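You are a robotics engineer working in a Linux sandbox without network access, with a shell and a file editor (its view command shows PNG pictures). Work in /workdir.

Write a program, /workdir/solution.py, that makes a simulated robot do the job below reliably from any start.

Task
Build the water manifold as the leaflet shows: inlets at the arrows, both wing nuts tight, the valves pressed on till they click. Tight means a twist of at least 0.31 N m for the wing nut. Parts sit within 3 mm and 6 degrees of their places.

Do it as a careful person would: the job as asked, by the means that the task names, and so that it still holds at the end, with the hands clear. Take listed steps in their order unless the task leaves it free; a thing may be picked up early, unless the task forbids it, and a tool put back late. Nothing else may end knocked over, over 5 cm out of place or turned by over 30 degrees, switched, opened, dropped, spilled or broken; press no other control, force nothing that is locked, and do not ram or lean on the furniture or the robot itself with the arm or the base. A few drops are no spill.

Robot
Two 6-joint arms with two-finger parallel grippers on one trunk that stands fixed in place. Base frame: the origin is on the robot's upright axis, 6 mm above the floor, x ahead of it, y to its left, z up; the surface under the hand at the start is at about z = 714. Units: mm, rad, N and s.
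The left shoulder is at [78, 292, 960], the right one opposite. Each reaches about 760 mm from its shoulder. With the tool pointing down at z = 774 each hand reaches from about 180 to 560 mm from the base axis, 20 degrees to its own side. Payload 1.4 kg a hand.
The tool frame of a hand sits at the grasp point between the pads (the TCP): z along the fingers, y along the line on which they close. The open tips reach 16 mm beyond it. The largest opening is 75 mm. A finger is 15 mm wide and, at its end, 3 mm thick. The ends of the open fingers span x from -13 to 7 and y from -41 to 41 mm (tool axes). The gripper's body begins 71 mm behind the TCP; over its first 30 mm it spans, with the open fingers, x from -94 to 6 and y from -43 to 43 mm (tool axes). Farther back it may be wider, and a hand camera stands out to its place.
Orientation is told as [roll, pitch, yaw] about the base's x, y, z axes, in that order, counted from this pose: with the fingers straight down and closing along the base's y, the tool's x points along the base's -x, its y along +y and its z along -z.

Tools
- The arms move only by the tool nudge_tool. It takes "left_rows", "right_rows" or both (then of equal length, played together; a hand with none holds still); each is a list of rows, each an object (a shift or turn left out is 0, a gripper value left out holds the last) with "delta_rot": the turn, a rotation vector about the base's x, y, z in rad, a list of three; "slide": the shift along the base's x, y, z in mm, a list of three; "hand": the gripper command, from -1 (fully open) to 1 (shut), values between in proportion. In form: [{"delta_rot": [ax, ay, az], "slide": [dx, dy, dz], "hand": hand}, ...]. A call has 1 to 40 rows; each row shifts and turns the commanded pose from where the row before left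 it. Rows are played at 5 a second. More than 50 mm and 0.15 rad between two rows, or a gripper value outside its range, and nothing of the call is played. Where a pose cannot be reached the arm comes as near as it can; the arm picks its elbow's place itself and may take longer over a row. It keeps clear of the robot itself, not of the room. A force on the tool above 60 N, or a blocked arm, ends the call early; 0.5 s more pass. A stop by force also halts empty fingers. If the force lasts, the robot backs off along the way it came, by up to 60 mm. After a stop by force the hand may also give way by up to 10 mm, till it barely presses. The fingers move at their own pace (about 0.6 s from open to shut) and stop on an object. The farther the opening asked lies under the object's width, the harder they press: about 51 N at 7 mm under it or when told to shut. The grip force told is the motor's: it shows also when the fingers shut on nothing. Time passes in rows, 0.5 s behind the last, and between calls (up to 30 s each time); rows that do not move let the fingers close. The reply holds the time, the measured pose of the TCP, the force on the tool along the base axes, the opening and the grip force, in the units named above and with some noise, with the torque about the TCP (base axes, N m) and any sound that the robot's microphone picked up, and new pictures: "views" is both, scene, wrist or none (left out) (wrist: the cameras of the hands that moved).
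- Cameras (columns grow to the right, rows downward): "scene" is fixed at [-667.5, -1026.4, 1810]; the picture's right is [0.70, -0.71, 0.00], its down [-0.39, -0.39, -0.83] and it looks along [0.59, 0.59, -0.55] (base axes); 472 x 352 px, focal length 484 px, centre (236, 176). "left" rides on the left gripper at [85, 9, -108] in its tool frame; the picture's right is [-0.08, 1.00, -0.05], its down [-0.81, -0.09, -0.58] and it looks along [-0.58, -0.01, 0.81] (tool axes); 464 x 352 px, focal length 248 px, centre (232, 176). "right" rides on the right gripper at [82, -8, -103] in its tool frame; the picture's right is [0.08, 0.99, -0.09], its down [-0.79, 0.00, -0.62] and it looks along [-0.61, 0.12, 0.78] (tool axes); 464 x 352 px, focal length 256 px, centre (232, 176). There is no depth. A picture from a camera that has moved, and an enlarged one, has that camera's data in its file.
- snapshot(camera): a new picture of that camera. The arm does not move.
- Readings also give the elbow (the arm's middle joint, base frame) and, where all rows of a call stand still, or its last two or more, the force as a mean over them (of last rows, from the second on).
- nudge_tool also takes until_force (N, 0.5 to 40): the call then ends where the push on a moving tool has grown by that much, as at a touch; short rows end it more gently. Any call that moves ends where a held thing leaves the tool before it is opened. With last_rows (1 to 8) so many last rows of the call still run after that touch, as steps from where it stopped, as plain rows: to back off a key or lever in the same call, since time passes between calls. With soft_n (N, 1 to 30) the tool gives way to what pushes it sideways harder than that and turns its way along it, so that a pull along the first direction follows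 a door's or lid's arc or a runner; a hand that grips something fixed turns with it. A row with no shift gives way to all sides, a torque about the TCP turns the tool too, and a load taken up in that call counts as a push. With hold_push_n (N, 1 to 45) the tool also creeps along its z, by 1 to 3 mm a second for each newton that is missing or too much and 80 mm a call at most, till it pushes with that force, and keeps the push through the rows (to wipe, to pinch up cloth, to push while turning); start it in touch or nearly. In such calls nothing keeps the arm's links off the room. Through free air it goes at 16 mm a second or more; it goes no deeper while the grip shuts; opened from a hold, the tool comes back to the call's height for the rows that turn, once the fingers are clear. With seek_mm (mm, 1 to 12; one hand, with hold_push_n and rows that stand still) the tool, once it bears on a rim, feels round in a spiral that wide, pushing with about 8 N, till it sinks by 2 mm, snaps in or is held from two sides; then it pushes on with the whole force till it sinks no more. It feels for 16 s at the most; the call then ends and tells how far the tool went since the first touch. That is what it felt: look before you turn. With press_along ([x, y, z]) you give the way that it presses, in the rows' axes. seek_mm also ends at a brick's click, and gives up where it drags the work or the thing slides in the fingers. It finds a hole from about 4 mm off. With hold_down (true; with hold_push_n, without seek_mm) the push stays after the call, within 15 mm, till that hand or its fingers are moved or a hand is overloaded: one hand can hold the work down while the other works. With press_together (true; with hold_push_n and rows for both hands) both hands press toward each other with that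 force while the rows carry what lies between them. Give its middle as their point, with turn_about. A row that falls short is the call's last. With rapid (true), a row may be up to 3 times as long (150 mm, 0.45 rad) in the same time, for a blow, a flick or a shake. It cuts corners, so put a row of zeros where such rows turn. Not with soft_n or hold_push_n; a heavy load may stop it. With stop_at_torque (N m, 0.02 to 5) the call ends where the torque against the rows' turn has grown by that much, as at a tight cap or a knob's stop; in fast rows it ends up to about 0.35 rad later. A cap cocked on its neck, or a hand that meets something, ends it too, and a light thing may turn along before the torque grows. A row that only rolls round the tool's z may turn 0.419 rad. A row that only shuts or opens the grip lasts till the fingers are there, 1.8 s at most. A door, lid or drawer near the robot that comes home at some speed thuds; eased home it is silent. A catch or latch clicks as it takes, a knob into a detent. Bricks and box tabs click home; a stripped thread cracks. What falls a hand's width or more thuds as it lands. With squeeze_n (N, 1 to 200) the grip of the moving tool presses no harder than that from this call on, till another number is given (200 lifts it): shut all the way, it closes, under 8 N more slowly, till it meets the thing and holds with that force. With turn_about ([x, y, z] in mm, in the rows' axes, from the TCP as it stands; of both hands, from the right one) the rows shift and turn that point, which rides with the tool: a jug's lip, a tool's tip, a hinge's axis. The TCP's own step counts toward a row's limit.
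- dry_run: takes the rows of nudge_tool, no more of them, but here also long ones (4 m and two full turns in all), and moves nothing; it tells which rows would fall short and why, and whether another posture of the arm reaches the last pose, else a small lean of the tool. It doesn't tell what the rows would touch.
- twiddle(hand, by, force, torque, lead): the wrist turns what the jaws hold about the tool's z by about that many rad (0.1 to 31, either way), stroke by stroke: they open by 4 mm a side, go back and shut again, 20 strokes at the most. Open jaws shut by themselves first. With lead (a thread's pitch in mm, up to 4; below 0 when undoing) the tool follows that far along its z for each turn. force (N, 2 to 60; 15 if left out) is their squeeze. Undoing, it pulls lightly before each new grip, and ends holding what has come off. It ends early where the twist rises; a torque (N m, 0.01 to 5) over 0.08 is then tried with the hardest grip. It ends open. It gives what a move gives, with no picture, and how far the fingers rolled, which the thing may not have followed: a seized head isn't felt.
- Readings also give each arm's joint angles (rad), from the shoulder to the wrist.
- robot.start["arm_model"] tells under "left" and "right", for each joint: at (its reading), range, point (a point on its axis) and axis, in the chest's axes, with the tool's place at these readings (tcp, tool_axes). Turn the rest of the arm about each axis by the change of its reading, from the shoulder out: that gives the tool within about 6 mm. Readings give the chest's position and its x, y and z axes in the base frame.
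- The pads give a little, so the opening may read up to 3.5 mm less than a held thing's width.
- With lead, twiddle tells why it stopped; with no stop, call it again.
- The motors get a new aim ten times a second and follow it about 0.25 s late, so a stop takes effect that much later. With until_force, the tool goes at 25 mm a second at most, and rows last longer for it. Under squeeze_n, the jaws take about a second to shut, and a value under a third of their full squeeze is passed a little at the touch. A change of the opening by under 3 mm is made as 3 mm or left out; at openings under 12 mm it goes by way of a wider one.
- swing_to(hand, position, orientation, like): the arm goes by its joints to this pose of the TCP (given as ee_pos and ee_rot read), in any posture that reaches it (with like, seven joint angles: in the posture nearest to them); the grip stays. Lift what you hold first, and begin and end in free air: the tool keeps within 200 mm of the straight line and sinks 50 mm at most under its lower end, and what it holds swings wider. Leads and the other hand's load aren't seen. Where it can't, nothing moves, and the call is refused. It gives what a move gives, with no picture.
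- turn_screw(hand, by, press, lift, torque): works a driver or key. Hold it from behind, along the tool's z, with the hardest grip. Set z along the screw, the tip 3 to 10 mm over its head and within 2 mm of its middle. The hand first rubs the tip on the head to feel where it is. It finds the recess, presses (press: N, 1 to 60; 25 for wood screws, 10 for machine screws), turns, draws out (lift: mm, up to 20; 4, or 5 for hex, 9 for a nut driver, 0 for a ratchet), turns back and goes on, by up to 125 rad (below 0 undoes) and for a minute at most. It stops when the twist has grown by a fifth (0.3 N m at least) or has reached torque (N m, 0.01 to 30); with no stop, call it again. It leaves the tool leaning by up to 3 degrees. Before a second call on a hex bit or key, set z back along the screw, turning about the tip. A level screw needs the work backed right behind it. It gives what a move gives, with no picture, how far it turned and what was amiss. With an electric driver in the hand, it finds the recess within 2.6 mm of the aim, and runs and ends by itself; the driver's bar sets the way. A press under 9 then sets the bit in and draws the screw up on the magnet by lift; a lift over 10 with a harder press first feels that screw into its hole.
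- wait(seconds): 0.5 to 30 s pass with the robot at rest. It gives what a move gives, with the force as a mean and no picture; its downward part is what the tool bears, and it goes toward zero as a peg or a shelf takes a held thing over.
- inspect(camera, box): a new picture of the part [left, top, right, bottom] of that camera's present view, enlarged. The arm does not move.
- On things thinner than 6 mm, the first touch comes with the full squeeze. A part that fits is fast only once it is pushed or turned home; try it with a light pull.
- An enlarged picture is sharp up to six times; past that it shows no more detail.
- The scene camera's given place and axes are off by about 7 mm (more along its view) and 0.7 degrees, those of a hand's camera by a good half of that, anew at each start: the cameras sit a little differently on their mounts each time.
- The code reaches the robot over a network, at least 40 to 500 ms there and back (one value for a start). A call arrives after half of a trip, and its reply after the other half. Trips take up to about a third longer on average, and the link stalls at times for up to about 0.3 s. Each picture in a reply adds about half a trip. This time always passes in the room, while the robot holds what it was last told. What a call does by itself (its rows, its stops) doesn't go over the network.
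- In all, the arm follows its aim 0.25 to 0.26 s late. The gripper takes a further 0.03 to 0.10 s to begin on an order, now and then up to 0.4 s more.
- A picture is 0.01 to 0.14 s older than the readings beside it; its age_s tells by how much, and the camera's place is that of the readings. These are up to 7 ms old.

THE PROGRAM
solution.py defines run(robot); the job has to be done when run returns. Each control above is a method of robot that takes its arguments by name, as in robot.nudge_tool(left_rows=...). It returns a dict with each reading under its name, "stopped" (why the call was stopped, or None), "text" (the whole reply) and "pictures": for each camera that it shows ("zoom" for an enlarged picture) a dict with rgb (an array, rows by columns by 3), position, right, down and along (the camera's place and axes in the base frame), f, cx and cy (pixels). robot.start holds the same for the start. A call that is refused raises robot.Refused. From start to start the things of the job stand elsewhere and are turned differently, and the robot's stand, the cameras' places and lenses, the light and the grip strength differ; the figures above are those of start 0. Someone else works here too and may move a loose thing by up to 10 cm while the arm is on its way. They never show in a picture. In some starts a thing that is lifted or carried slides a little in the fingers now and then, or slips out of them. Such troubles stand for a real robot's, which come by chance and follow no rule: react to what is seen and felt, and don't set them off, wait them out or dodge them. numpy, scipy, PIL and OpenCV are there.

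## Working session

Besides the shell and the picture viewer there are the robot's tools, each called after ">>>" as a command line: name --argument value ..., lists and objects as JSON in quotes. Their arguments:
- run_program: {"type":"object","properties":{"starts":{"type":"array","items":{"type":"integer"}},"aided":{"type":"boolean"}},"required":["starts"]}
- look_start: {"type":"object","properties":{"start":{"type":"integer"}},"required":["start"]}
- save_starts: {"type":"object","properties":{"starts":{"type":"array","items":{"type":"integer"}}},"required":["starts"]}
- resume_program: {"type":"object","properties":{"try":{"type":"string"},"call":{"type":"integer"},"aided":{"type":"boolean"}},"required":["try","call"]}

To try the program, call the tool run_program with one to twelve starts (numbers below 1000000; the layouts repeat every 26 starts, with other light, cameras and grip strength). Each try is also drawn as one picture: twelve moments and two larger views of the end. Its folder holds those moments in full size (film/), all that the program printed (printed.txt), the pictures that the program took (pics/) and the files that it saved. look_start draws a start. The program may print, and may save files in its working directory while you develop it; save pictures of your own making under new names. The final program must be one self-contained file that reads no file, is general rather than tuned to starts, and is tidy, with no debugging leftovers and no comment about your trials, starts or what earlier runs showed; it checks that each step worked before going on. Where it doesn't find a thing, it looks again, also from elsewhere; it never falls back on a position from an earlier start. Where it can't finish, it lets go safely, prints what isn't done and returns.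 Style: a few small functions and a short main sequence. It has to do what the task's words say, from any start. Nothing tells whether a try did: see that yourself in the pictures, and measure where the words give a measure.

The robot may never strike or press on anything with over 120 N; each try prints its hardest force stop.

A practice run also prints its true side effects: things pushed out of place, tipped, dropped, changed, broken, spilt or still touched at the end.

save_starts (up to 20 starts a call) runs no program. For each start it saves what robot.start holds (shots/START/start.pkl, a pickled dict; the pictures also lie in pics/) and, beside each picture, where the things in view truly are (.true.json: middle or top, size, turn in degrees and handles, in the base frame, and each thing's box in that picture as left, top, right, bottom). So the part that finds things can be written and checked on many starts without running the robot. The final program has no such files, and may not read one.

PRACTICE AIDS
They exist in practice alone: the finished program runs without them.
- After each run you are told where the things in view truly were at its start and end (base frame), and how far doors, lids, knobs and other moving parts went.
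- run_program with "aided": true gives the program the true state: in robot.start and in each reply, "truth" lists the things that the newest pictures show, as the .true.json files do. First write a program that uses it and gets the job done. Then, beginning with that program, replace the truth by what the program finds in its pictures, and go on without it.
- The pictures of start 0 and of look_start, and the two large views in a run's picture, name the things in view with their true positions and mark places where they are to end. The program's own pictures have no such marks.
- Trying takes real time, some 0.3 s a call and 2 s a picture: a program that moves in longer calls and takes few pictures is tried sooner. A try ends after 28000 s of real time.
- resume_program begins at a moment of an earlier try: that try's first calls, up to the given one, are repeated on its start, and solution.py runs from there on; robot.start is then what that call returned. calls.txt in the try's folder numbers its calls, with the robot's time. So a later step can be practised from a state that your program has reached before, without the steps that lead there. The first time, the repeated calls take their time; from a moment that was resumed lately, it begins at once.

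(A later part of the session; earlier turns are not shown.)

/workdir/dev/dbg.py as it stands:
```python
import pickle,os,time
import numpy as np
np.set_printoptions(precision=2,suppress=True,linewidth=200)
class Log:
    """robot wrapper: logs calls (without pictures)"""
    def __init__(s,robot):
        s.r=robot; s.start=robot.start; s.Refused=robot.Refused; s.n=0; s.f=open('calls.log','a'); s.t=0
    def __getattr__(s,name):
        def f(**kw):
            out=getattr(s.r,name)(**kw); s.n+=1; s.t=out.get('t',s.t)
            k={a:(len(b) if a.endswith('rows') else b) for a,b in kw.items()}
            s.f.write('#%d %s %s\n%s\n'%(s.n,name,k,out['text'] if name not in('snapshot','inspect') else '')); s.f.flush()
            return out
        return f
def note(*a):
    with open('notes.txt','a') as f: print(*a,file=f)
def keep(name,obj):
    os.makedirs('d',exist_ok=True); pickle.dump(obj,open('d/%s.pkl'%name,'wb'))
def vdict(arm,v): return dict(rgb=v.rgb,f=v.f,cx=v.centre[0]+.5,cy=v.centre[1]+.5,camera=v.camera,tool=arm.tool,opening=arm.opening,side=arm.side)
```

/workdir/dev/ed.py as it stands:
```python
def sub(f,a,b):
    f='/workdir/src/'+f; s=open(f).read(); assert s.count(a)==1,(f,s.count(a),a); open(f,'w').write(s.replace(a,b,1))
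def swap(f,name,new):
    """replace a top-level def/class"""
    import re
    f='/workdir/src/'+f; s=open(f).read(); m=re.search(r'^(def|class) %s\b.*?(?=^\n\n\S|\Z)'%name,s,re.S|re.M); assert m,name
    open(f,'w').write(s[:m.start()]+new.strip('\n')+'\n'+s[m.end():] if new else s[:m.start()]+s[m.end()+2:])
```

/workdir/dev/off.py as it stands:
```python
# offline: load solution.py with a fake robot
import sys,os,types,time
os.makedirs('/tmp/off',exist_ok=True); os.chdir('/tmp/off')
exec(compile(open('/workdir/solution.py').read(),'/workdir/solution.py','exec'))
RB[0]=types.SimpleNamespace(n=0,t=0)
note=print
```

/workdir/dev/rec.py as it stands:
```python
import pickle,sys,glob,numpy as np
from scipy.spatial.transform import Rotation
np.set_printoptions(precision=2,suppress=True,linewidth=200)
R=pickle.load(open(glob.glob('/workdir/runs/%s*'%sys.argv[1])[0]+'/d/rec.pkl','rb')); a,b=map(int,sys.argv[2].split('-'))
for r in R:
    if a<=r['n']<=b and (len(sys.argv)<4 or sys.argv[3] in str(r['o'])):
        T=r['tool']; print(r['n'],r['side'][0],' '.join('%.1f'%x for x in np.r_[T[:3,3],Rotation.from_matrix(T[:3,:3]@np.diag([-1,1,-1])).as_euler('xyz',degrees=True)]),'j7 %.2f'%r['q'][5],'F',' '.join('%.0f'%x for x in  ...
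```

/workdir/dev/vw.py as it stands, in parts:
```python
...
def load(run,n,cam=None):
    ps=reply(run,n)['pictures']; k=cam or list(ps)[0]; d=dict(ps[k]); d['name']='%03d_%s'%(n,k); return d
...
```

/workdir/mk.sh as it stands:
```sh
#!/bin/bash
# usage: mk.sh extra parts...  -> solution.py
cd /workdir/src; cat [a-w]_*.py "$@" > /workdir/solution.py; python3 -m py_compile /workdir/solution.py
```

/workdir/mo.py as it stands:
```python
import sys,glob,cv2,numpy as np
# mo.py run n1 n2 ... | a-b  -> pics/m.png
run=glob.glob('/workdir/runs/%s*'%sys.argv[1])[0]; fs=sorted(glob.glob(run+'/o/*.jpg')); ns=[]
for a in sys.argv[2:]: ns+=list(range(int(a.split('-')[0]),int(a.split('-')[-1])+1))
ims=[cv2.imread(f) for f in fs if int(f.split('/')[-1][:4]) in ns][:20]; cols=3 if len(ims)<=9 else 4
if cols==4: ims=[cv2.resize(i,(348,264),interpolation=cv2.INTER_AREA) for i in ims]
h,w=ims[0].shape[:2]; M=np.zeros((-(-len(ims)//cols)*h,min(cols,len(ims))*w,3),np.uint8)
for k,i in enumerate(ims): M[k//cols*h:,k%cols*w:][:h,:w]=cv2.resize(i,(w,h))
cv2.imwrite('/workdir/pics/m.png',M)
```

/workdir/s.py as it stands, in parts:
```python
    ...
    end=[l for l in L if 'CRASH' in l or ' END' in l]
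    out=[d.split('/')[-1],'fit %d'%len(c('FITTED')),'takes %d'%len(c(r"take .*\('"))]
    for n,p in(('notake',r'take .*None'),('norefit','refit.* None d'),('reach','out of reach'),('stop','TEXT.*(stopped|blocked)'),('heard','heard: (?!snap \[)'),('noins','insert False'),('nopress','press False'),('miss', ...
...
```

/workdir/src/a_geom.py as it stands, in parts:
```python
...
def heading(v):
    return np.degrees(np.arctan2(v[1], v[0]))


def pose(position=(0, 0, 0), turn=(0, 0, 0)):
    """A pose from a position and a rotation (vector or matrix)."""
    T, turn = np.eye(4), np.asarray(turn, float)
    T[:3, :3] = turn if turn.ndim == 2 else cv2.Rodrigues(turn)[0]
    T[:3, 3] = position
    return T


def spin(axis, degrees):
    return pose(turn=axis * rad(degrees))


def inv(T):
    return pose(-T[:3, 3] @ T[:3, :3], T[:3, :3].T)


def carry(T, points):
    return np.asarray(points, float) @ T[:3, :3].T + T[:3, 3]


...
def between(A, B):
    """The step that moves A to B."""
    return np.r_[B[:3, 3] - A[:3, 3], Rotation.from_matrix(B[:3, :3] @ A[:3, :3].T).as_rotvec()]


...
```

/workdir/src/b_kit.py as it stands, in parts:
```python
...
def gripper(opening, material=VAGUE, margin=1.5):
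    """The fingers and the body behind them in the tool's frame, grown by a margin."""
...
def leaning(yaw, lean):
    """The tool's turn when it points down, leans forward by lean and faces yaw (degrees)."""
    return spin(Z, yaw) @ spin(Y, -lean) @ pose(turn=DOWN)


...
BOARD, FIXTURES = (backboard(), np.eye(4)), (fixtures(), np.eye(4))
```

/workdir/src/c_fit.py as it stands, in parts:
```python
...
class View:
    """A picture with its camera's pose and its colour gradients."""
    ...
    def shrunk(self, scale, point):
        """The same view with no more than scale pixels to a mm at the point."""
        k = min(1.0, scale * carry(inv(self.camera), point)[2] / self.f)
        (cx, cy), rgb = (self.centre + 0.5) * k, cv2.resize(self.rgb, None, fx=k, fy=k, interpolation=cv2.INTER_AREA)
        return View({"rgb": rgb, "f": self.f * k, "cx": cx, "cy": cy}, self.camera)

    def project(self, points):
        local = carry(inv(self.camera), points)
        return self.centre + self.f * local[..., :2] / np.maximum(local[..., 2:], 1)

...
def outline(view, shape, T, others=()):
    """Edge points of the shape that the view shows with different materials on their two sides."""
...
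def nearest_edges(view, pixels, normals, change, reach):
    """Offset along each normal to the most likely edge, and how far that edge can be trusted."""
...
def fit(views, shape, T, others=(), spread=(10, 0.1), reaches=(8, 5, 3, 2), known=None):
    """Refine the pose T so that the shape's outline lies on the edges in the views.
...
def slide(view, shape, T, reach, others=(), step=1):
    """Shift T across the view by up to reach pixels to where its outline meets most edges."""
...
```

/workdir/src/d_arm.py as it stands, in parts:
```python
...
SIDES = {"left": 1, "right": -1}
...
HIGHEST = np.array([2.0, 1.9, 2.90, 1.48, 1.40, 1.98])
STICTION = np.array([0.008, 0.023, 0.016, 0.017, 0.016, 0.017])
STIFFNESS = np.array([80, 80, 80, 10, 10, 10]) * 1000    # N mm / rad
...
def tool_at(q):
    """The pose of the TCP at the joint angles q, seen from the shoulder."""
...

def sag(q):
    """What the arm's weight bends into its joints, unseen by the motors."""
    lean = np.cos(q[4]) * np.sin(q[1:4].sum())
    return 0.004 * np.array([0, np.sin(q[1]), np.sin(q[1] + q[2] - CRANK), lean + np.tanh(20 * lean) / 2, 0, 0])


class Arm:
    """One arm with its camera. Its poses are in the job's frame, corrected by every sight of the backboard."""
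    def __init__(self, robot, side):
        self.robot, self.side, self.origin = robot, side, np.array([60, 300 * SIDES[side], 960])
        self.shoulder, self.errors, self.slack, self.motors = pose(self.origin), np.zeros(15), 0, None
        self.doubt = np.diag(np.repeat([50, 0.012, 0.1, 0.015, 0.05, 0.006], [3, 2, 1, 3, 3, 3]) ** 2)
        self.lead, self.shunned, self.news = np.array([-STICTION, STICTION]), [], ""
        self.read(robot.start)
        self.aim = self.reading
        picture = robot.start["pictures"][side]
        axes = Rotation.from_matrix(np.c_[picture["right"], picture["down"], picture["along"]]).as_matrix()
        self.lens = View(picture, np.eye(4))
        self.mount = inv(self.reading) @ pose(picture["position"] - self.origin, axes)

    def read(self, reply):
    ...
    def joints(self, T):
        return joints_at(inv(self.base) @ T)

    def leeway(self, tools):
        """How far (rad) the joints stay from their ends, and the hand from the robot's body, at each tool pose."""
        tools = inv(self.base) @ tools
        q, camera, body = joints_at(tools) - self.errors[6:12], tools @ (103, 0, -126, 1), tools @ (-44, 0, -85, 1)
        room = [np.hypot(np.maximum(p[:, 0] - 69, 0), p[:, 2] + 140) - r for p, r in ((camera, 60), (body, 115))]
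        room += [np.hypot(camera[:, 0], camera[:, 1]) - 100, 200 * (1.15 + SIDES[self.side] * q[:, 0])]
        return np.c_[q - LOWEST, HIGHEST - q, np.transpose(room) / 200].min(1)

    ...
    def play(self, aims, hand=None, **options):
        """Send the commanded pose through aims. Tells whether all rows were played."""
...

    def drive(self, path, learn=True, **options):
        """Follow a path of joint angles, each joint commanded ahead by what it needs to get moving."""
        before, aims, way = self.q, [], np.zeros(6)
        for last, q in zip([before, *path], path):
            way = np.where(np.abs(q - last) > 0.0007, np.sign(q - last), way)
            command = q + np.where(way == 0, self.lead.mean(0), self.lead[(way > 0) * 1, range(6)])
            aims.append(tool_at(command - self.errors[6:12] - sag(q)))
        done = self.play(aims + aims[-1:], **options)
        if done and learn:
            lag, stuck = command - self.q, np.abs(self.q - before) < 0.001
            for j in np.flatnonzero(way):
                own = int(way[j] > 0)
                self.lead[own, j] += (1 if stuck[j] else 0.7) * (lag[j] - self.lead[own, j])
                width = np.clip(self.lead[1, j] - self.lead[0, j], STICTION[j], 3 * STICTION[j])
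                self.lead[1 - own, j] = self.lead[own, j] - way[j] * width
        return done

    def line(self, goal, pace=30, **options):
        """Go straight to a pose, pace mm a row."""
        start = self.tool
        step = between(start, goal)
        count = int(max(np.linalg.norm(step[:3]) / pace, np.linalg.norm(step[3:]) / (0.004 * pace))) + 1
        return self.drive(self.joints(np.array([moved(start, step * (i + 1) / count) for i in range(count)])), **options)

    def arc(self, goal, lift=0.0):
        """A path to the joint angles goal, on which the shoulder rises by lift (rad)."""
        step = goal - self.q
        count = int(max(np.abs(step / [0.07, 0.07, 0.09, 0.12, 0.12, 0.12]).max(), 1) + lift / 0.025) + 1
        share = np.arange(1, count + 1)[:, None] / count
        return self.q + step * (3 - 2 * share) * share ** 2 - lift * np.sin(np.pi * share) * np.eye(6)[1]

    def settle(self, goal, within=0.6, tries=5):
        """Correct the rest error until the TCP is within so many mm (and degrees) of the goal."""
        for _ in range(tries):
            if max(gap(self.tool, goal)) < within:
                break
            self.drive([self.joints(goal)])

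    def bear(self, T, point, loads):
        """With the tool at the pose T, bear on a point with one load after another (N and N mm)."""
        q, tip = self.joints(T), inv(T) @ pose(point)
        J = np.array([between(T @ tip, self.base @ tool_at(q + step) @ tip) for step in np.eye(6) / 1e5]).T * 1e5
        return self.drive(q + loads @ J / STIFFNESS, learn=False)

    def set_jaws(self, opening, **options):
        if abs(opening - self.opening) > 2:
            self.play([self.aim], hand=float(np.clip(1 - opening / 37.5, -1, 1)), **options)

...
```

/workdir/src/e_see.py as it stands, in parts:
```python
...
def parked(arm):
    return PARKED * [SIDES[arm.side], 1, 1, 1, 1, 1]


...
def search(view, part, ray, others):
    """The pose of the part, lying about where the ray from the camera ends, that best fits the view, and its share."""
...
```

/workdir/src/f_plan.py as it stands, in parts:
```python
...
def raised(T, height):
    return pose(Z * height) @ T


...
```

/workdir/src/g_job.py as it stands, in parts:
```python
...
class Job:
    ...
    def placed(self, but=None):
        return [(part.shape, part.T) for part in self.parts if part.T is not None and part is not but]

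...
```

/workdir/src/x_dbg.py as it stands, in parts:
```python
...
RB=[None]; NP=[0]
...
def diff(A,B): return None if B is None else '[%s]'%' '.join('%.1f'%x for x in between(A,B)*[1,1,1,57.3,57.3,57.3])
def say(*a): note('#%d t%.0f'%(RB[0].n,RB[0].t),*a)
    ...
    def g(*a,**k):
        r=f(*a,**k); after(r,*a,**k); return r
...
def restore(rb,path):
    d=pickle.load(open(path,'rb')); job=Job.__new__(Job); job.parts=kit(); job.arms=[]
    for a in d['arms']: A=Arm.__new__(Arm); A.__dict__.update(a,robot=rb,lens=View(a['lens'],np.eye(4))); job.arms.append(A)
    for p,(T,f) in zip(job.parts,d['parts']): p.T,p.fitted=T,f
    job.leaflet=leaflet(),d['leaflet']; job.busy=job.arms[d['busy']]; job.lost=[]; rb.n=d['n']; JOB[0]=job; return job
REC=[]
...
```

View /workdir/pics/m.png

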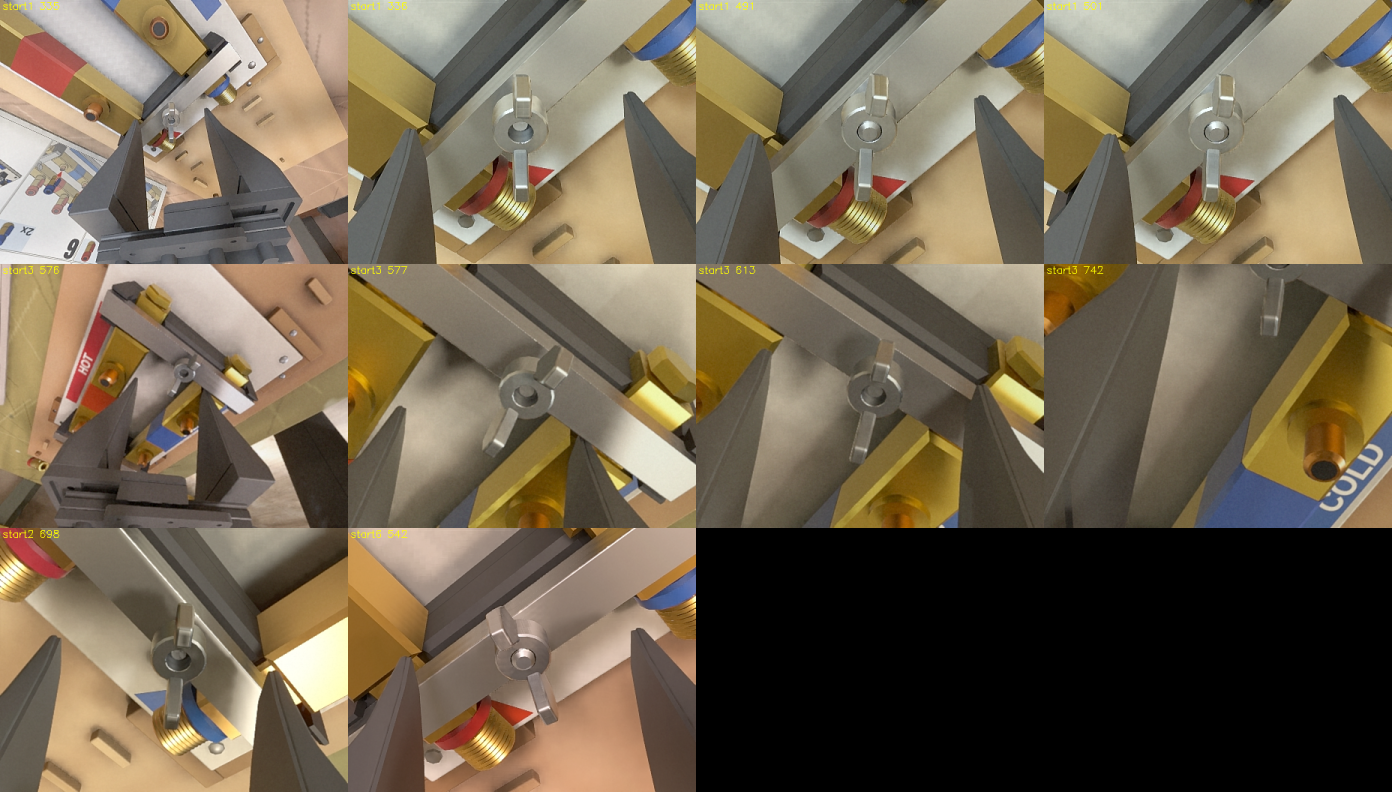

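```bash
cd /workdir; sed -i "s#runs/%s\*'%sys.argv\[1\]#runs/%s'%sys.argv[1]#" dev/rec.py mo.py; python3 dev/rec.py 037_start1 331-341; python3 dev/rec.py 037_start3 547-566; cat > dev/an20.py <<'EOF'
import pickle,glob,numpy as np
np.set_printoptions(precision=0,suppress=True,linewidth=200)
for s in (1,2,3,6,9,10,12):
  R=pickle.load(open('/workdir/runs/037_start%d/d/rec.pkl'%s,'rb'))
  for side in('left','right'):
    r=[x for x in R if x['side']==side]; q=np.array([x['q'] for x in r]); c=np.array([x['cmd'] for x in r]); z=np.array([x['tool'][2,3] for x in r])[1:]
    d=np.diff(q,axis=0); lag=(c-q)[1:]*1000; o=[]
    for j in range(6):
        t=[]
        for w in(-1,1):
            m=(d[:,j]*w>0.004)&(z>40); p=np.percentile(lag[m,j],[25,50,75]); t.append('%3.0f~%-2.0f'%(p[1],(p[2]-p[0])/2))
        o.append(' '.join(t))
    print('%2d'%s,side[0],' | '.join(o))
EOF
python3 dev/an20.py
```

```text
331 l -4.3 95.2 77.1 -0.6 -0.5 -127.1 j7 1.48 F 6 -5 1 Mz 0.10 
333 l -4.7 95.1 76.3 -0.6 -0.6 -127.2 j7 1.48 F 1 -1 -0 Mz -0.02 
334 l -0.8 95.9 85.2 0.0 0.1 52.5 j7 -1.48 F 7 -4 -0 Mz -0.01 
337 l 3.3 91.9 101.0 -2.9 -1.0 42.6 j7 -1.31 F -6 4 -1 Mz 0.06 
338 l -2.7 94.4 76.8 -0.6 0.1 42.4 j7 -1.31 F -3 2 1 Mz 0.02 
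339 l -1.5 97.8 72.9 -0.4 0.1 43.0 j7 -1.31 F 4 -3 -1 Mz -0.02 
340 l -1.5 98.0 72.5 -0.3 -0.3 42.8 j7 -1.31 F 5 -2 -1 Mz 0.05 
341 l -2.0 96.9 72.4 -1.4 -1.4 35.5 j7 -1.19 F 5 -2 -0 Mz -1.16  200
547 r -5.6 -98.2 91.4 -7.4 -0.3 113.9 j7 -1.54 F 1 0 -2 Mz -0.04 
550 r -1.8 -96.5 91.3 -11.5 -4.8 91.8 j7 -1.14 F 8 4 0 Mz 0.04 
551 r -2.7 -96.9 81.1 -10.3 -4.4 91.0 j7 -1.13 F -8 -5 0 Mz 0.07 
552 r -2.2 -96.8 80.8 -10.3 -4.3 91.4 j7 -1.14 F -4 -3 2 Mz -0.07 
553 r -2.1 -96.7 80.9 -10.4 -4.3 91.6 j7 -1.15 F 0 -0 2 Mz -0.06 
554 r -1.8 -96.6 79.8 -10.3 -4.3 91.6 j7 -1.14 F -0 -1 4 Mz -0.01  200
555 r -3.9 -96.9 77.8 -5.4 -15.1 47.3 j7 -0.41 F -6 -4 1 Mz 0.04 
556 r -4.1 -96.1 79.0 5.7 -15.4 2.0 j7 0.30 F 3 3 -2 Mz 0.02 
557 r -3.1 -95.3 79.0 10.1 -4.4 -43.7 j7 1.06 F -6 -3 0 Mz 0.04 
558 r -2.2 -94.9 79.4 6.9 -0.2 -65.5 j7 1.44 F 1 1 2 Mz 0.10 
560 r -2.1 -94.8 80.0 6.9 -0.1 -66.0 j7 1.45 F 2 1 -0 Mz -0.04 
561 r -3.5 -94.6 79.9 -7.6 -1.0 113.7 j7 -1.53 F -3 -2 0 Mz -0.03 
564 r -2.2 -97.8 86.8 -10.7 -3.6 95.3 j7 -1.20 F 6 3 -0 Mz 0.06 
565 r -2.9 -98.2 80.5 -10.6 -3.6 95.0 j7 -1.20 F 5 3 7 Mz -0.01 
566 r -2.4 -97.8 81.0 -10.7 -3.6 95.3 j7 -1.21 F -3 -2 3 Mz -0.06 
 1 l  -7~2    7~2  | -28~11  21~10 | -13~18   9~10 |  -9~9    6~14 | -10~4   10~2  | -18~4   21~6 
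 1 r  -5~4    6~2  | -28~11  21~9  | -28~8   -2~7  | -13~8   19~5  | -14~4   13~6  | -10~2   11~2 
 2 l  -4~1    5~2  | -25~7   22~5  | -17~5   12~6  | -14~3   13~4  | -13~2   13~2  | -12~2   14~2 
 2 r  -9~2    6~2  | -29~3   22~3  | -18~5   13~4  | -16~4   11~6  | -11~2   11~3  | -17~3   21~4 
 3 l  -9~1    9~2  | -32~7   23~4  | -13~13  11~9  | -12~6    9~11 | -12~5   12~3  | -13~3   20~6 
 3 r  -7~3    5~2  | -20~26  26~6  |  -9~13  10~10 | -13~12   9~8  | -13~13  13~5  | -16~3   21~5 
 6 l -10~1    8~1  | -29~3   24~4  |   4~14  12~4  | -13~4    1~11 | -14~4   12~3  | -18~3   22~7 
 6 r  -8~2    9~1  | -40~14  16~10 | -17~10  10~6  | -18~10   6~7  | -16~8   16~5  | -14~2   13~1 
 9 l  -8~1    7~1  | -32~7   20~8  | -13~16  11~8  | -12~9   12~15 | -13~4   15~5  | -15~3   24~7 
 9 r  -8~2    8~1  | -37~5   22~7  |  -7~12  15~7  | -18~6    5~13 | -11~7    9~3  | -14~3   21~7 
10 l -13~4    9~2  | -26~16  19~11 | -12~16   9~15 | -12~10  11~12 |  -9~10  13~3  | -12~3   25~8 
10 r  -8~1    9~1  | -33~4   26~5  | -20~11  13~5  | -17~5   10~10 | -14~2   12~3  | -13~4   22~7 
12 l  -9~2    6~1  | -29~4   25~4  | -16~5   10~5  |  -8~5   11~5  | -12~3   12~3  | -14~4   17~5 
12 r  -8~2    9~1  | -32~3   23~8  | -16~17  13~6  | -14~5   10~8  | -12~4   13~4  | -13~3   21~6 
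```

```bash
cd /workdir; cat > dev/an21.py <<'EOF'
import pickle,sys,numpy as np
R=pickle.load(open('/workdir/runs/%s/d/rec.pkl'%sys.argv[1],'rb')); a,b=map(int,sys.argv[2].split('-')); p=None
for r in R:
    if a<=r['n']<=b and p is not None:
        print(r['n'],'z%6.1f'%r['tool'][2,3],' | '.join('%6.1f %4.0f'%(d,l) for d,l in zip((r['q']-p['q'])[:5]*1000,(r['cmd']-r['q'])[:5]*1000)))
    p=r
EOF
python3 dev/an21.py 037_start1 296-341; cat src/x_dither.py src/x_pulse.py | cut -c1-200
```

```text
296 z  16.9    7.0    5 |    7.8   19 |    0.2   12 |   11.0    7 |    0.2   -1
297 z  17.3    2.8    4 |   -4.5  -32 |   -1.1   16 |   -4.7  -14 |    0.1   -1
298 z  17.4   -0.3    4 |   -0.2  -32 |    0.5   15 |   -0.3  -14 |   -0.0   -1
299 z  62.4   -3.3   -3 | -105.3  -30 |  -28.9  -16 |  123.6   15 |   -0.1   -0
302 z 128.0 -557.1   -9 |  224.2   30 | -688.0  -33 |  295.7   19 |  261.2   18
305 z  91.6   13.4    6 |   64.0   21 |   20.9   19 |  -55.7  -19 |  -28.8   -9
308 z  88.9    1.5    6 |  -13.9  -41 |   35.7   28 |  -33.4  -31 |    8.6   18
309 z  91.0   -0.2    7 |  -13.8  -34 |   20.9   14 |  -27.6  -14 |    5.4   15
310 z  92.1   -0.1    8 |    1.3   28 |   -6.7  -27 |   16.2   17 |   -6.5  -12
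311 z  93.5    0.8    8 |    7.4   24 |  -16.2  -15 |    2.2  -23 |   -1.9  -11
312 z  90.1   -2.1   -2 |   -2.1  -38 |   14.5   15 |  -11.0  -14 |    2.5   18
313 z  83.3   -1.5   -0 |    8.0   29 |   16.6   13 |  -23.1  -15 |   -1.7    5
314 z  83.2    0.0   -0 |   -2.3   -5 |    0.1   -2 |    0.7    1 |    1.6    2
315 z  83.3    0.1   -1 |    0.2   -5 |   -0.8   -1 |    0.6    0 |   -0.0    2
316 z 127.5    0.9   -0 |  -36.7  -44 | -112.2   -7 |  156.0    6 |   -0.1    2
317 z 127.7    0.2   -0 |   -1.1  -43 |    2.1   -9 |   -1.0    7 |   -0.0    3
321 z 108.1  222.9    7 |  236.6   24 | -402.2  -13 |  224.2    8 | -151.9  -12
322 z 108.4   -0.2    7 |    6.6   18 |  -14.2    1 |    9.5   -2 |    0.5  -12
325 z  90.6  -14.7   -6 |   23.4  -42 |   19.9   26 | -126.9  -23 |    3.8  -12
326 z  79.4    6.3   11 |    7.0   20 |   28.4   37 |  -30.5  -30 |   13.6    6
327 z  78.3    0.2   11 |    1.0   20 |    2.7   34 |   -5.4  -24 |   -1.0    7
328 z  78.3  -53.7   -3 |  -33.5  -21 |   48.9    3 | -114.4   -6 |   -2.5    2
329 z  78.3  -55.5  -10 |   70.9   18 | -136.2    2 |   82.7   10 |   -8.0   17
330 z  78.0  -45.1  -10 |    6.6   11 |   -3.7   15 |   91.8   -2 |   -7.3    1
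331 z  77.1  -14.4   -3 |  -91.1  -33 |  180.3   22 |  -42.9  -30 |   -3.4    1
333 z  76.3    1.7   -2 |   -0.4    0 |    3.9   -4 |   -2.7    3 |   -2.2    2
334 z  85.2  179.6    9 |    3.2  -35 |  -29.6   14 |   23.9  -16 |   17.8   10
337 z 101.0  -14.5   -4 |    3.5   -2 |  -71.6   14 |   21.0  -12 |   -3.8  -14
338 z  76.8    5.5    2 |   41.8   13 |   16.4   25 |  -15.3  -23 |   -9.5  -10
339 z  72.9    7.9    5 |   -8.1  -12 |   25.8    6 |  -18.2  -11 |    5.6   12
340 z  72.5   -9.2   -7 |    3.0  -17 |   -0.4  -29 |    1.4   17 |    8.0    6
341 z  72.4   -8.4    1 |   -7.8   -9 |    7.4  -36 |  -28.6   46 |    8.8   -3

import pickle
def run(robot):
    rb=robot; rec=[]
    BAND=np.array([.009,.025,.017,.017,.016,.016]); sg=np.array([1,1,-1,1,1,1])
    s='left'; A=Arm(rb,s); G=pose((400,80,850),DOWN); A.swing(G); c=joints_at(s,G)
    def dith(): A.play([tool_at(s,c+sg*BAND*a*(-1)**j) for j,a in enumerate(np.linspace(1.7,.7,10)) for _ in range(2)]+[G])
    def note(k): rec.append((k,A.reply['t'],between(G,A.tool),A.force,np.array(A.reply[s+'_ft_torque']),A.reply['text']))
    dith()
    for i in range(25): A.read(rb.wait(seconds=1)); note('wait')
    for i in range(25): A.play([G]*3); note('zero')
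    for i in range(25): A.play([pose((0,0,.5))@G,G,G,G]); note('tiny')
    for i in range(25): A.play([pose((0,0,3))@G,pose((0,0,-3))@G,G,G,G]); note('small')
    for i in range(15): dith(); A.play([G]*3); note('dith')
    for i in range(15): A.play([pose((-30,-20,30))@G]*4+[G]*4); note('back')
    for i in range(15): A.play([pose((-30,-20,30))@G]*4+[pose(np.array((-30,-20,30))*t)@G for t in np.linspace(1,0,20)**2]+[G]*3); note('slow')
    pickle.dump(rec,open('rec.pkl','wb'))

import sys; sys.path.insert(0,'/workdir/dev')
from base import Log
import pickle
def run(robot):
    rb=robot; rng=np.random.default_rng(1); rec=[]
    for s in SIDES:
        A=Arm(rb,s)
        for k,G in enumerate([pose((400,200*SIDES[s],900),DOWN),pose((540,150*SIDES[s],900),spin(Y,-30)[:3,:3]@DOWN)]):
            A.swing(G)
            for i in range(90):
                q=A.q; on=rng.random(6)<0.4
                pull=on*rng.choice([-1,1],6)*(STICTION*rng.uniform(0.4,1.5,6)+rng.uniform(0,0.008,6))
                pull=np.where(np.abs(q-joints_at(s,G))>0.02,np.abs(pull)*np.sign(joints_at(s,G)-q),pull)
                n=[2,4][i%2]
                A.play([tool_at(s,q+pull)]*n+[tool_at(s,q)])
                rec.append((s,k,n,pull,A.q-q))
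        A.swing(pose((250,380*SIDES[s],1000),DOWN))
    pickle.dump(rec,open('rec.pkl','wb'))
```

```bash
cd /workdir; cat > dev/an22.py <<'EOF'
exec(open('/workdir/dev/off.py').read())
import re,collections
W=collections.defaultdict(list); D=[]
for s in range(1,13):
  R=pickle.load(open('/workdir/runs/037_start%d/d/rec.pkl'%s,'rb')); L=open('/workdir/runs/037_start%d/notes.txt'%s).read().split('\n')
  takes=[(int(l.split()[0][1:]),re.search(r'take (.*?) \(',l).group(1).split()[-1]) for l in L if re.search(r"take .*\('",l)]; ends=[int(l.split()[0][1:]) for l in L if ' lower ' in l]
  held={}
  for n,name in takes:
    e=min([x for x in ends if x>n]+[n+20])
    for k in range(n,e+3): held[k]=name if k<e-3 else 'x'
  prev={}
  for r in R:
    p=prev.get(r['side']); prev[r['side']]=r
    if p is None: continue
    W[held.get(r['n'])].append(r['F'][2])
    if r['n'] not in held and r['tool'][2,3]>30: D.append(np.r_[s,r['q'],r['q']-p['q'],r['cmd']-r['q']])
for k,v in W.items(): print(k,len(v),np.mean(v).round(2),np.median(v))
D=np.array(D); q,d,lag=D[:,1:7],D[:,7:13],D[:,13:]
ext=np.array([np.hypot(*tool_at(x)[:2,3]) for x in q]); size=np.abs(d).max(1)
for j in range(6):
  for w in(-1,1):
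    m=(d[:,j]*w>0.008)&(size<0.2)
    print(j,w,[ '%.0f~%.0f(%d)'%(np.median(x),np.subtract(*np.percentile(x,[75,25]))/2,len(x)) for a,b in((0,280),(280,360),(360,440),(440,600)) for x in [lag[m&(ext>a)&(ext<=b),j]*1000] if len(x)>3])
EOF
python3 dev/an22.py
```

```text
None 4023 0.26 0.2
bar 250 -3.71 -3.7
x 556 1.31 0.6
strap 184 -0.51 -0.7
nut 166 -0.29 -0.5
valve 81 -1.21 -1.3
0 -1 ['-10~1(130)', '-10~3(53)', '-13~5(127)']
0 1 ['7~1(4)', '7~1(5)', '8~1(20)', '7~3(41)']
1 -1 ['-26~2(77)', '-29~3(138)', '-35~6(175)']
1 1 ['17~2(5)', '22~3(86)', '23~3(165)', '24~6(203)']
2 -1 ['-15~1(5)', '-18~3(79)', '-18~5(99)', '-13~13(268)']
2 1 ['18~9(7)', '14~3(90)', '11~5(225)', '9~9(311)']
3 -1 ['-24~5(10)', '-17~4(90)', '-12~4(234)', '-14~7(347)']
3 1 ['-2~2(4)', '10~3(65)', '11~5(108)', '8~9(240)']
4 -1 ['-17~2(6)', '-14~2(40)', '-12~4(91)']
4 1 ['12~3(15)', '13~2(46)', '15~5(68)']
5 -1 ['-10~7(4)', '-13~4(15)', '-14~2(87)', '-14~3(120)']
5 1 ['20~3(160)', '20~9(181)', '21~8(245)']
```

```bash
cd /workdir/dev && cat > e1.py <<'EOF'
from ed import *
import re
s=open('../src/d_arm.py').read()
a=s.index('    def drive('); b=s.index('    def line(')
s=s[:a]+'''    def drive(self, path, learn=True, **options):
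        """Follow a path of joint angles to a gentle stop, each joint commanded ahead by what it needs to get moving."""
        before, aims, way = self.q, [], np.zeros(6)
        passed, (last, end) = before, [before, *path][-2:]
        for q in [*path[:-1], *(last + share * (end - last) for share in (0.6, 0.87, 1, 1))]:
            going = np.abs(q - passed) > 0.0008
            way, passed = np.where(going, np.sign(q - passed), way), np.where(going, q, passed)
            own = (way > 0) * 1, range(6)
            lift = self.load * compliance(q, np.eye(4))[2] if self.load else 0
            aims.append(tool_at(q + way * self.lead[own] + lift - self.errors[6:12] - sag(q)))
        done = self.play(aims, **options)
        if done and learn:
            lag, went, usual = self.lead[own] + way * (end - self.q), way * (self.q - before) > 0.001, self.friction[own]
            self.friction[own] += 0.15 * went * (np.clip(lag, 0.6 * FRICTION[own], 1.5 * FRICTION[own]) - usual)
            self.lead = np.where(way == 0, self.lead, 0.9 * self.friction)
            self.lead[own] = np.clip(lag + 0.07 * usual * np.abs(way) * ~went, np.where(went, 0.7, 0.9) * usual, 1.5 * usual)
        return done

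'''+s[b:]
a=s.index('        q, tip = self.joints(T)'); b=s.index('    def set_jaws')
s=s[:a]+'''        q, turn = self.joints(T), np.kron(np.eye(2), self.base[:3, :3])
        return self.drive(q + loads @ turn @ compliance(q, inv(T) @ pose(point)), learn=False)

'''+s[b:]
s=s.replace('''def sag(q):''','''def compliance(q, tip):
    """How far the joints' commands must lead for each N and N mm with which the point tip of the tool is to bear."""
    return np.array([between(tool_at(q) @ tip, tool_at(q + step) @ tip) for step in np.eye(6) / 1e5]).T * 1e5 / STIFFNESS


def sag(q):''')
s=s.replace('STICTION = np.array([0.008, 0.023, 0.016, 0.017, 0.016, 0.017])','FRICTION = np.array([[9, 30, 17, 14, 13, 14], [8, 23, 13, 12, 13, 14]]) / 1000    # rad of lag, going down and up')
s=s.replace('self.lead, self.shunned, self.news = np.array([-STICTION, STICTION]), [], ""','self.friction, self.lead, self.load, self.shunned, self.news = FRICTION.copy(), FRICTION, 0, [], ""')
open('../src/d_arm.py','w').write(s)
EOF
python3 e1.py; cd ..; cat > src/x_t1.py <<'EOF'
def run(robot):
    RB[0]=Log(robot); rng=np.random.default_rng(0); out=[]
    arms=[Arm(RB[0],s) for s in SIDES]
    for A in arms: A.drive(A.arc(parked(A)))
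    for A in arms:
        k=0
        while k<14:
            G=pose((rng.uniform(300,560),SIDES[A.side]*rng.uniform(50,350),850))@leaning(rng.uniform(-90,90),rng.uniform(-10,30))
            if A.leeway(np.array([G,raised(G,45)])).min()<0.02: continue
            k+=1; e=[]
            A.drive(A.arc(A.joints(raised(G,45)),0.1)); e.append(between(raised(G,45),A.tool))
            for h,pace in((22,6),(10,5),(0,2)): A.line(raised(G,h),pace); e.append(between(raised(G,h),A.tool))
            for i in range(4): A.settle(G,0.4,1); e.append(between(G,A.tool))
            A.line(raised(G,-8),2,learn=False); e.append(between(raised(G,-8),A.tool))
            A.line(raised(G,45),10); out.append(e)
        A.drive(A.arc(parked(A))); say(A.friction.ravel()*1000//1)
    keep('out',np.array(out)); keep('rec',REC)
EOF
./mk.sh x_dbg.py x_t1.py; cat > dev/an23.py <<'EOF'
import pickle,sys,glob,numpy as np
np.set_printoptions(precision=1,suppress=True,linewidth=200)
o=np.vstack([pickle.load(open(f,'rb')) for f in glob.glob('/workdir/runs/%s*/d/out.pkl'%sys.argv[1])])
for n,e in(('xy',np.linalg.norm(o[...,:2],axis=2)),('z',np.abs(o[...,2])),('deg',57.3*np.linalg.norm(o[...,3:],axis=2))):
    for p in(50,90,100): print(n,p,np.percentile(e,p,axis=0))
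EOF
```

```text
(no output)
```

>>> run_program --starts '[1,6]'

```text
start 1: the program ran to its end; ended at 638 s after 275 calls; force stops 0; side effects: none; picture: runs/038_start1/film.png
truly, at the start (base frame, mm): red manifold bar middle [489.0, 123.0, 750.0], turned -177.0 degrees; blue manifold bar middle [512.0, -286.0, 750.0], turned -177.0 degrees; clamp strap middle [530.0, 195.0, 740.0], turned 81.0 degrees; clamp strap middle [560.0, -341.0, 740.0], turned -95.0 degrees; wing nut middle [422.0, 320.0, 719.0], turned 93.0 degrees; wing nut middle [393.0, -363.0, 734.0], turned -30.0 degrees; red valve middle [504.0, 277.0, 736.0], turned 57.0 degrees; red valve middle [561.0, 306.0, 725.0], turned 124.0 degrees; blue valve middle [552.0, -384.0, 754.0], turned -70.0 degrees; blue valve middle [610.0, -380.0, 754.0], turned -99.0 degrees; work light middle [266.0, -767.0, 881.0], turned -41.0 degrees
truly, at the end (base frame, mm): red manifold bar middle [489.0, 123.0, 750.0], turned -177.0 degrees; blue manifold bar middle [512.0, -286.0, 750.0], turned -177.0 degrees; clamp strap middle [530.0, 195.0, 740.0], turned 81.0 degrees; clamp strap middle [560.0, -341.0, 740.0], turned -95.0 degrees; wing nut middle [422.0, 320.0, 719.0], turned 93.0 degrees; wing nut middle [393.0, -363.0, 734.0], turned -30.0 degrees; red valve middle [504.0, 277.0, 736.0], turned 57.0 degrees; red valve middle [561.0, 306.0, 725.0], turned 124.0 degrees; blue valve middle [552.0, -384.0, 754.0], turned -70.0 degrees; blue valve middle [610.0, -380.0, 754.0], turned -99.0 degrees

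start 6: the program ran to its end; ended at 540 s after 253 calls; force stops 0; side effects: none; picture: runs/038_start6/film.png
truly, at the start (base frame, mm): red manifold bar middle [410.0, 222.0, 752.0], turned -175.0 degrees; blue manifold bar middle [444.0, -186.0, 752.0], turned -175.0 degrees; clamp strap middle [446.0, 276.0, 742.0], turned -76.0 degrees; clamp strap middle [500.0, -227.0, 742.0], turned 96.0 degrees; wing nut middle [287.0, 323.0, 736.0], turned -103.0 degrees; wing nut middle [394.0, -252.0, 736.0], turned 143.0 degrees; red valve middle [411.0, 325.0, 739.0], turned 37.0 degrees; red valve middle [501.0, 403.0, 724.0], turned -78.0 degrees; blue valve middle [499.0, -282.0, 756.0], turned -63.0 degrees; blue valve middle [539.0, -389.0, 724.0], turned 74.0 degrees; work light middle [210.0, -673.0, 883.0], turned -39.0 degrees; manifold backboard middle [427.0, 18.0, 764.0], turned -85.0 degrees; manifold job board middle [427.0, 18.0, 726.0], turned -85.0 degrees
truly, at the end (base frame, mm): red manifold bar middle [410.0, 222.0, 752.0], turned -175.0 degrees; blue manifold bar middle [444.0, -186.0, 752.0], turned -175.0 degrees; clamp strap middle [446.0, 276.0, 742.0], turned -76.0 degrees; clamp strap middle [500.0, -227.0, 742.0], turned 96.0 degrees; wing nut middle [287.0, 323.0, 736.0], turned -103.0 degrees; wing nut middle [394.0, -252.0, 736.0], turned 143.0 degrees; red valve middle [411.0, 325.0, 739.0], turned 37.0 degrees; red valve middle [501.0, 403.0, 724.0], turned -78.0 degrees; blue valve middle [499.0, -282.0, 756.0], turned -63.0 degrees; blue valve middle [539.0, -389.0, 724.0], turned 74.0 degrees; work light middle [210.0, -673.0, 883.0], turned -39.0 degrees
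```

```bash
cd /workdir; cat runs/038*/notes.txt | cut -c1-160; python3 dev/an23.py 038; python3 dev/an21.py 038_start1 60-85
```

```text
#140 t329 [10. 22. 17. 20. 12. 16.  8. 28. 15.  8. 14. 14.]
#275 t637 [13. 28. 16. 13. 13. 13.  7. 19. 15. 11. 14. 10.]
#131 t281 [12. 26. 16. 17. 17. 12. 11. 20. 14. 12. 17. 13.]
#253 t540 [12. 21. 22. 11. 15. 17.  9. 25.  9. 13. 16. 11.]
xy 50 [1.2 1.  0.7 0.7 0.7 0.8 0.7 0.6 0.8]
xy 90 [2.2 1.7 1.6 1.7 1.8 1.8 2.5 2.  1.6]
xy 100 [2.8 2.9 3.1 4.8 3.1 2.9 4.5 3.3 3.6]
z 50 [1.6 0.9 0.8 0.6 0.8 0.6 1.  0.4 0.9]
z 90 [3.9 2.5 1.9 1.4 2.6 2.2 1.9 1.6 2. ]
z 100 [5.8 9.6 5.7 4.  3.4 5.6 3.6 3.3 2.8]
deg 50 [0.4 0.3 0.2 0.2 0.2 0.2 0.2 0.2 0.2]
deg 90 [0.7 0.5 0.4 0.4 0.4 0.4 0.5 0.4 0.5]
deg 100 [1.  1.  1.  0.9 0.6 1.  0.8 0.6 0.6]
60 z 848.7    2.5    0 |   -0.0    2 |   -1.0  -23 |    5.9   11 |   -0.9    1
61 z 842.6   -1.3    2 |   21.0   15 |    2.6   17 |  -30.4  -15 |    1.3   -1
62 z 897.7    2.0   -0 |  -97.8  -21 | -121.5  -20 |  208.9    8 |   -1.2    1
63 z 896.1  225.5    7 |  230.4   26 | -300.5  -28 |   90.1   13 |   65.5   11
64 z 870.8    1.9    8 |   38.0   22 |   50.1   12 |  -77.8  -12 |    0.4   11
65 z 858.7   -3.5    0 |    9.6   23 |   36.8    4 |  -53.1   -4 |   -2.3    1
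66 z 851.2    0.3    0 |   12.9   27 |   12.5    8 |  -30.6   -4 |    0.3    0
67 z 850.0   -1.9    2 |    3.3   27 |    0.3   -1 |    3.7   11 |    0.4   -0
68 z 840.7    1.6    0 |   19.8   19 |    9.7   14 |  -27.0  -10 |   -1.3    1
69 z 892.1    1.5   -1 |  -73.4  -29 | -111.5  -22 |  188.3   13 |   -0.9    2
70 z 896.2 -459.3   -6 |  264.6   25 | -426.9  -24 |  127.3   14 |  -34.6   -9
71 z 873.4   -0.1   -7 |   12.6   31 |   70.9    6 |  -87.0   -6 |    1.8   -0
72 z 858.5   -0.5   -8 |   20.2   27 |   26.9    7 |  -36.5   -8 |   -0.7    1
73 z 851.2    2.8    0 |    6.3   27 |   18.4   12 |  -30.0  -13 |    1.2   -1
74 z 850.7   -0.3    1 |   -0.9   -1 |    2.4   15 |   -2.0  -16 |   -0.8    0
75 z 850.3    0.6   -0 |   -0.2   -0 |    1.4   16 |   -2.9  -16 |    1.0   -1
76 z 846.8   -1.1    1 |   -0.2   -0 |   15.9    2 |    1.0    0 |   -0.8   -0
77 z 851.6    0.4    1 |    0.2   -0 |  -22.3  -11 |    1.9   -2 |    1.0   -1
78 z 841.1   -0.6    1 |   13.9   24 |   21.7   13 |  -34.7  -10 |   -0.5   -1
79 z 891.5    3.4   -2 |  -43.1  -32 | -134.0  -17 |  195.0    6 |   -0.8    0
80 z 893.5  380.8    5 | -432.5   18 |  631.9   14 | -317.8  -16 | -241.7  -10
81 z 871.2   -0.5   -3 |   33.2   14 |   54.0   22 |  -87.7  -22 |    0.4    1
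82 z 861.1   -3.0   -0 |    6.0   21 |   36.3   17 |  -48.8  -22 |    1.3   -0
83 z 847.1    1.9   -2 |   29.0   12 |   21.4   17 |  -40.4  -21 |   -1.5    1
84 z 847.7   -1.2   -1 |   -2.3  -35 |   -3.5    3 |    4.7   -4 |    0.8    1
85 z 854.5    1.5   -2 |  -22.4  -23 |    2.2   18 |   -7.8  -18 |   -1.0    2
```

```bash
cd /workdir; ./mk.sh x_dbg.py; cat > dev/nv.py <<'EOF'
exec(open('/workdir/dev/off.py').read())
import re,glob,json
def nutviews(run):
    d='/workdir/runs/'+run; job=restore(RB[0],d+'/d/cp_4.pkl'); R={r['n']:r for r in pickle.load(open(d+'/d/rec.pkl','rb'))}
    calls=[int(m) for m in re.findall(r'^#(\d+) (?:snapshot|inspect)',open(d+'/calls.log').read(),re.M)]
    fs=dict(zip(calls,sorted(glob.glob(d+'/pics/*.png'),key=lambda f:int(f.split('/')[-1].split('_')[0]))[-len(calls):]))
    for l in open(d+'/notes.txt'):
        if ' stroke ' in l:
            n=max(c for c in calls if c<int(l.split()[0][1:])); r=R[max(k for k in R if k<n)]; A=job.arms[r['side']=='right']; j=json.load(open(fs[n][:-4]+'.json'))
            cam=r['tool']@pose(turn=A.errors[12:])@A.mount; c=j.get('centre',j.get('center')) or (j['cx'],j['cy'])
            yield n,View(dict(rgb=cv2.imread(fs[n])[...,::-1].copy(),f=j.get('f') or j['focal'],cx=c[0],cy=c[1]),cam),r['tool'],job,l.split()[3]
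EOF
cat runs/037_start1/pics/633_zoom.json | cut -c1-300; cat > dev/t14.py <<'EOF'
exec(open('/workdir/dev/nv.py').read())
ims=[]
for n,v,tool,job,was in nutviews('037_start1'):
    if n not in(336,491): continue
    nut=job.parts[4]; foot=np.array([0,np.sign(tool[1,3])*95.2,66 if n==336 else 61]); others=[(gripper(56),tool),BOARD,*job.placed(nut)]; view=v.shrunk(2,foot); h=heading(tool[:3,0])
    G=[slide(view,nut.shape,pose(foot)@spin(Z,h+y),8,others) for y in range(-30,31,6)]
    print(n,was,np.array([g[1] for g in G])); F=[fit([view],nut.shape,T,others,(2,.05),(3,2,2))[:2] for T,_ in G]; print(np.array([f[1] for f in F])); print(np.array([(heading(f[0][:3,0])-h+90)%180-90 for f in F]).round())
    for k in(2,5):
        im=((v.rgb/255.)**.7*255).astype(np.uint8); idx,px,nm,ch=outline(view,nut.shape,F[k][0],others); off,tr=nearest_edges(view,px,nm,ch,3)
        for p,o,t in zip(v.project(carry(F[k][0],nut.shape.points[idx])),off,tr): cv2.circle(im,tuple(np.round(p*16).astype(int)),14,(0,255,0) if abs(o)<1.5 and t>0.2 else (255,0,255),-1,cv2.LINE_AA,4)
        ims.append(im[50:310,130:340])
cv2.imwrite('/workdir/pics/m.png',cv2.resize(np.hstack(ims),None,fx=1.5,fy=1.5)[...,::-1])
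EOF
python3 dev/t14.py
```

```text
{"position": [288.6, -203.4, 1079.7], "right": [-0.024, 0.9997, -0.0019], "down": [0.8713, 0.0218, 0.4903], "along": [0.4903, 0.0102, -0.8715], "f": 855.8, "cx": 182.5, "cy": 615.2, "age_s": 0.044}
336 80>80 [0.42 0.47 0.53 0.65 0.5  0.51 0.47 0.4  0.37 0.39 0.38]
[0.43 0.29 0.5  0.69 0.67 0.42 0.42 0.34 0.35 0.42 0.34]
[-30. -23. -16. -11.  -9.  -1.   5.  11.  17.  24.  29.]
491 69>69 [0.44 0.54 0.63 0.46 0.47 0.37 0.37 0.35 0.4  0.39 0.36]
[0.43 0.56 0.59 0.46 0.35 0.3  0.35 0.35 0.36 0.37 0.33]
[-30. -22. -18. -11.  -6.   0.   6.  12.  18.  24.  30.]
```

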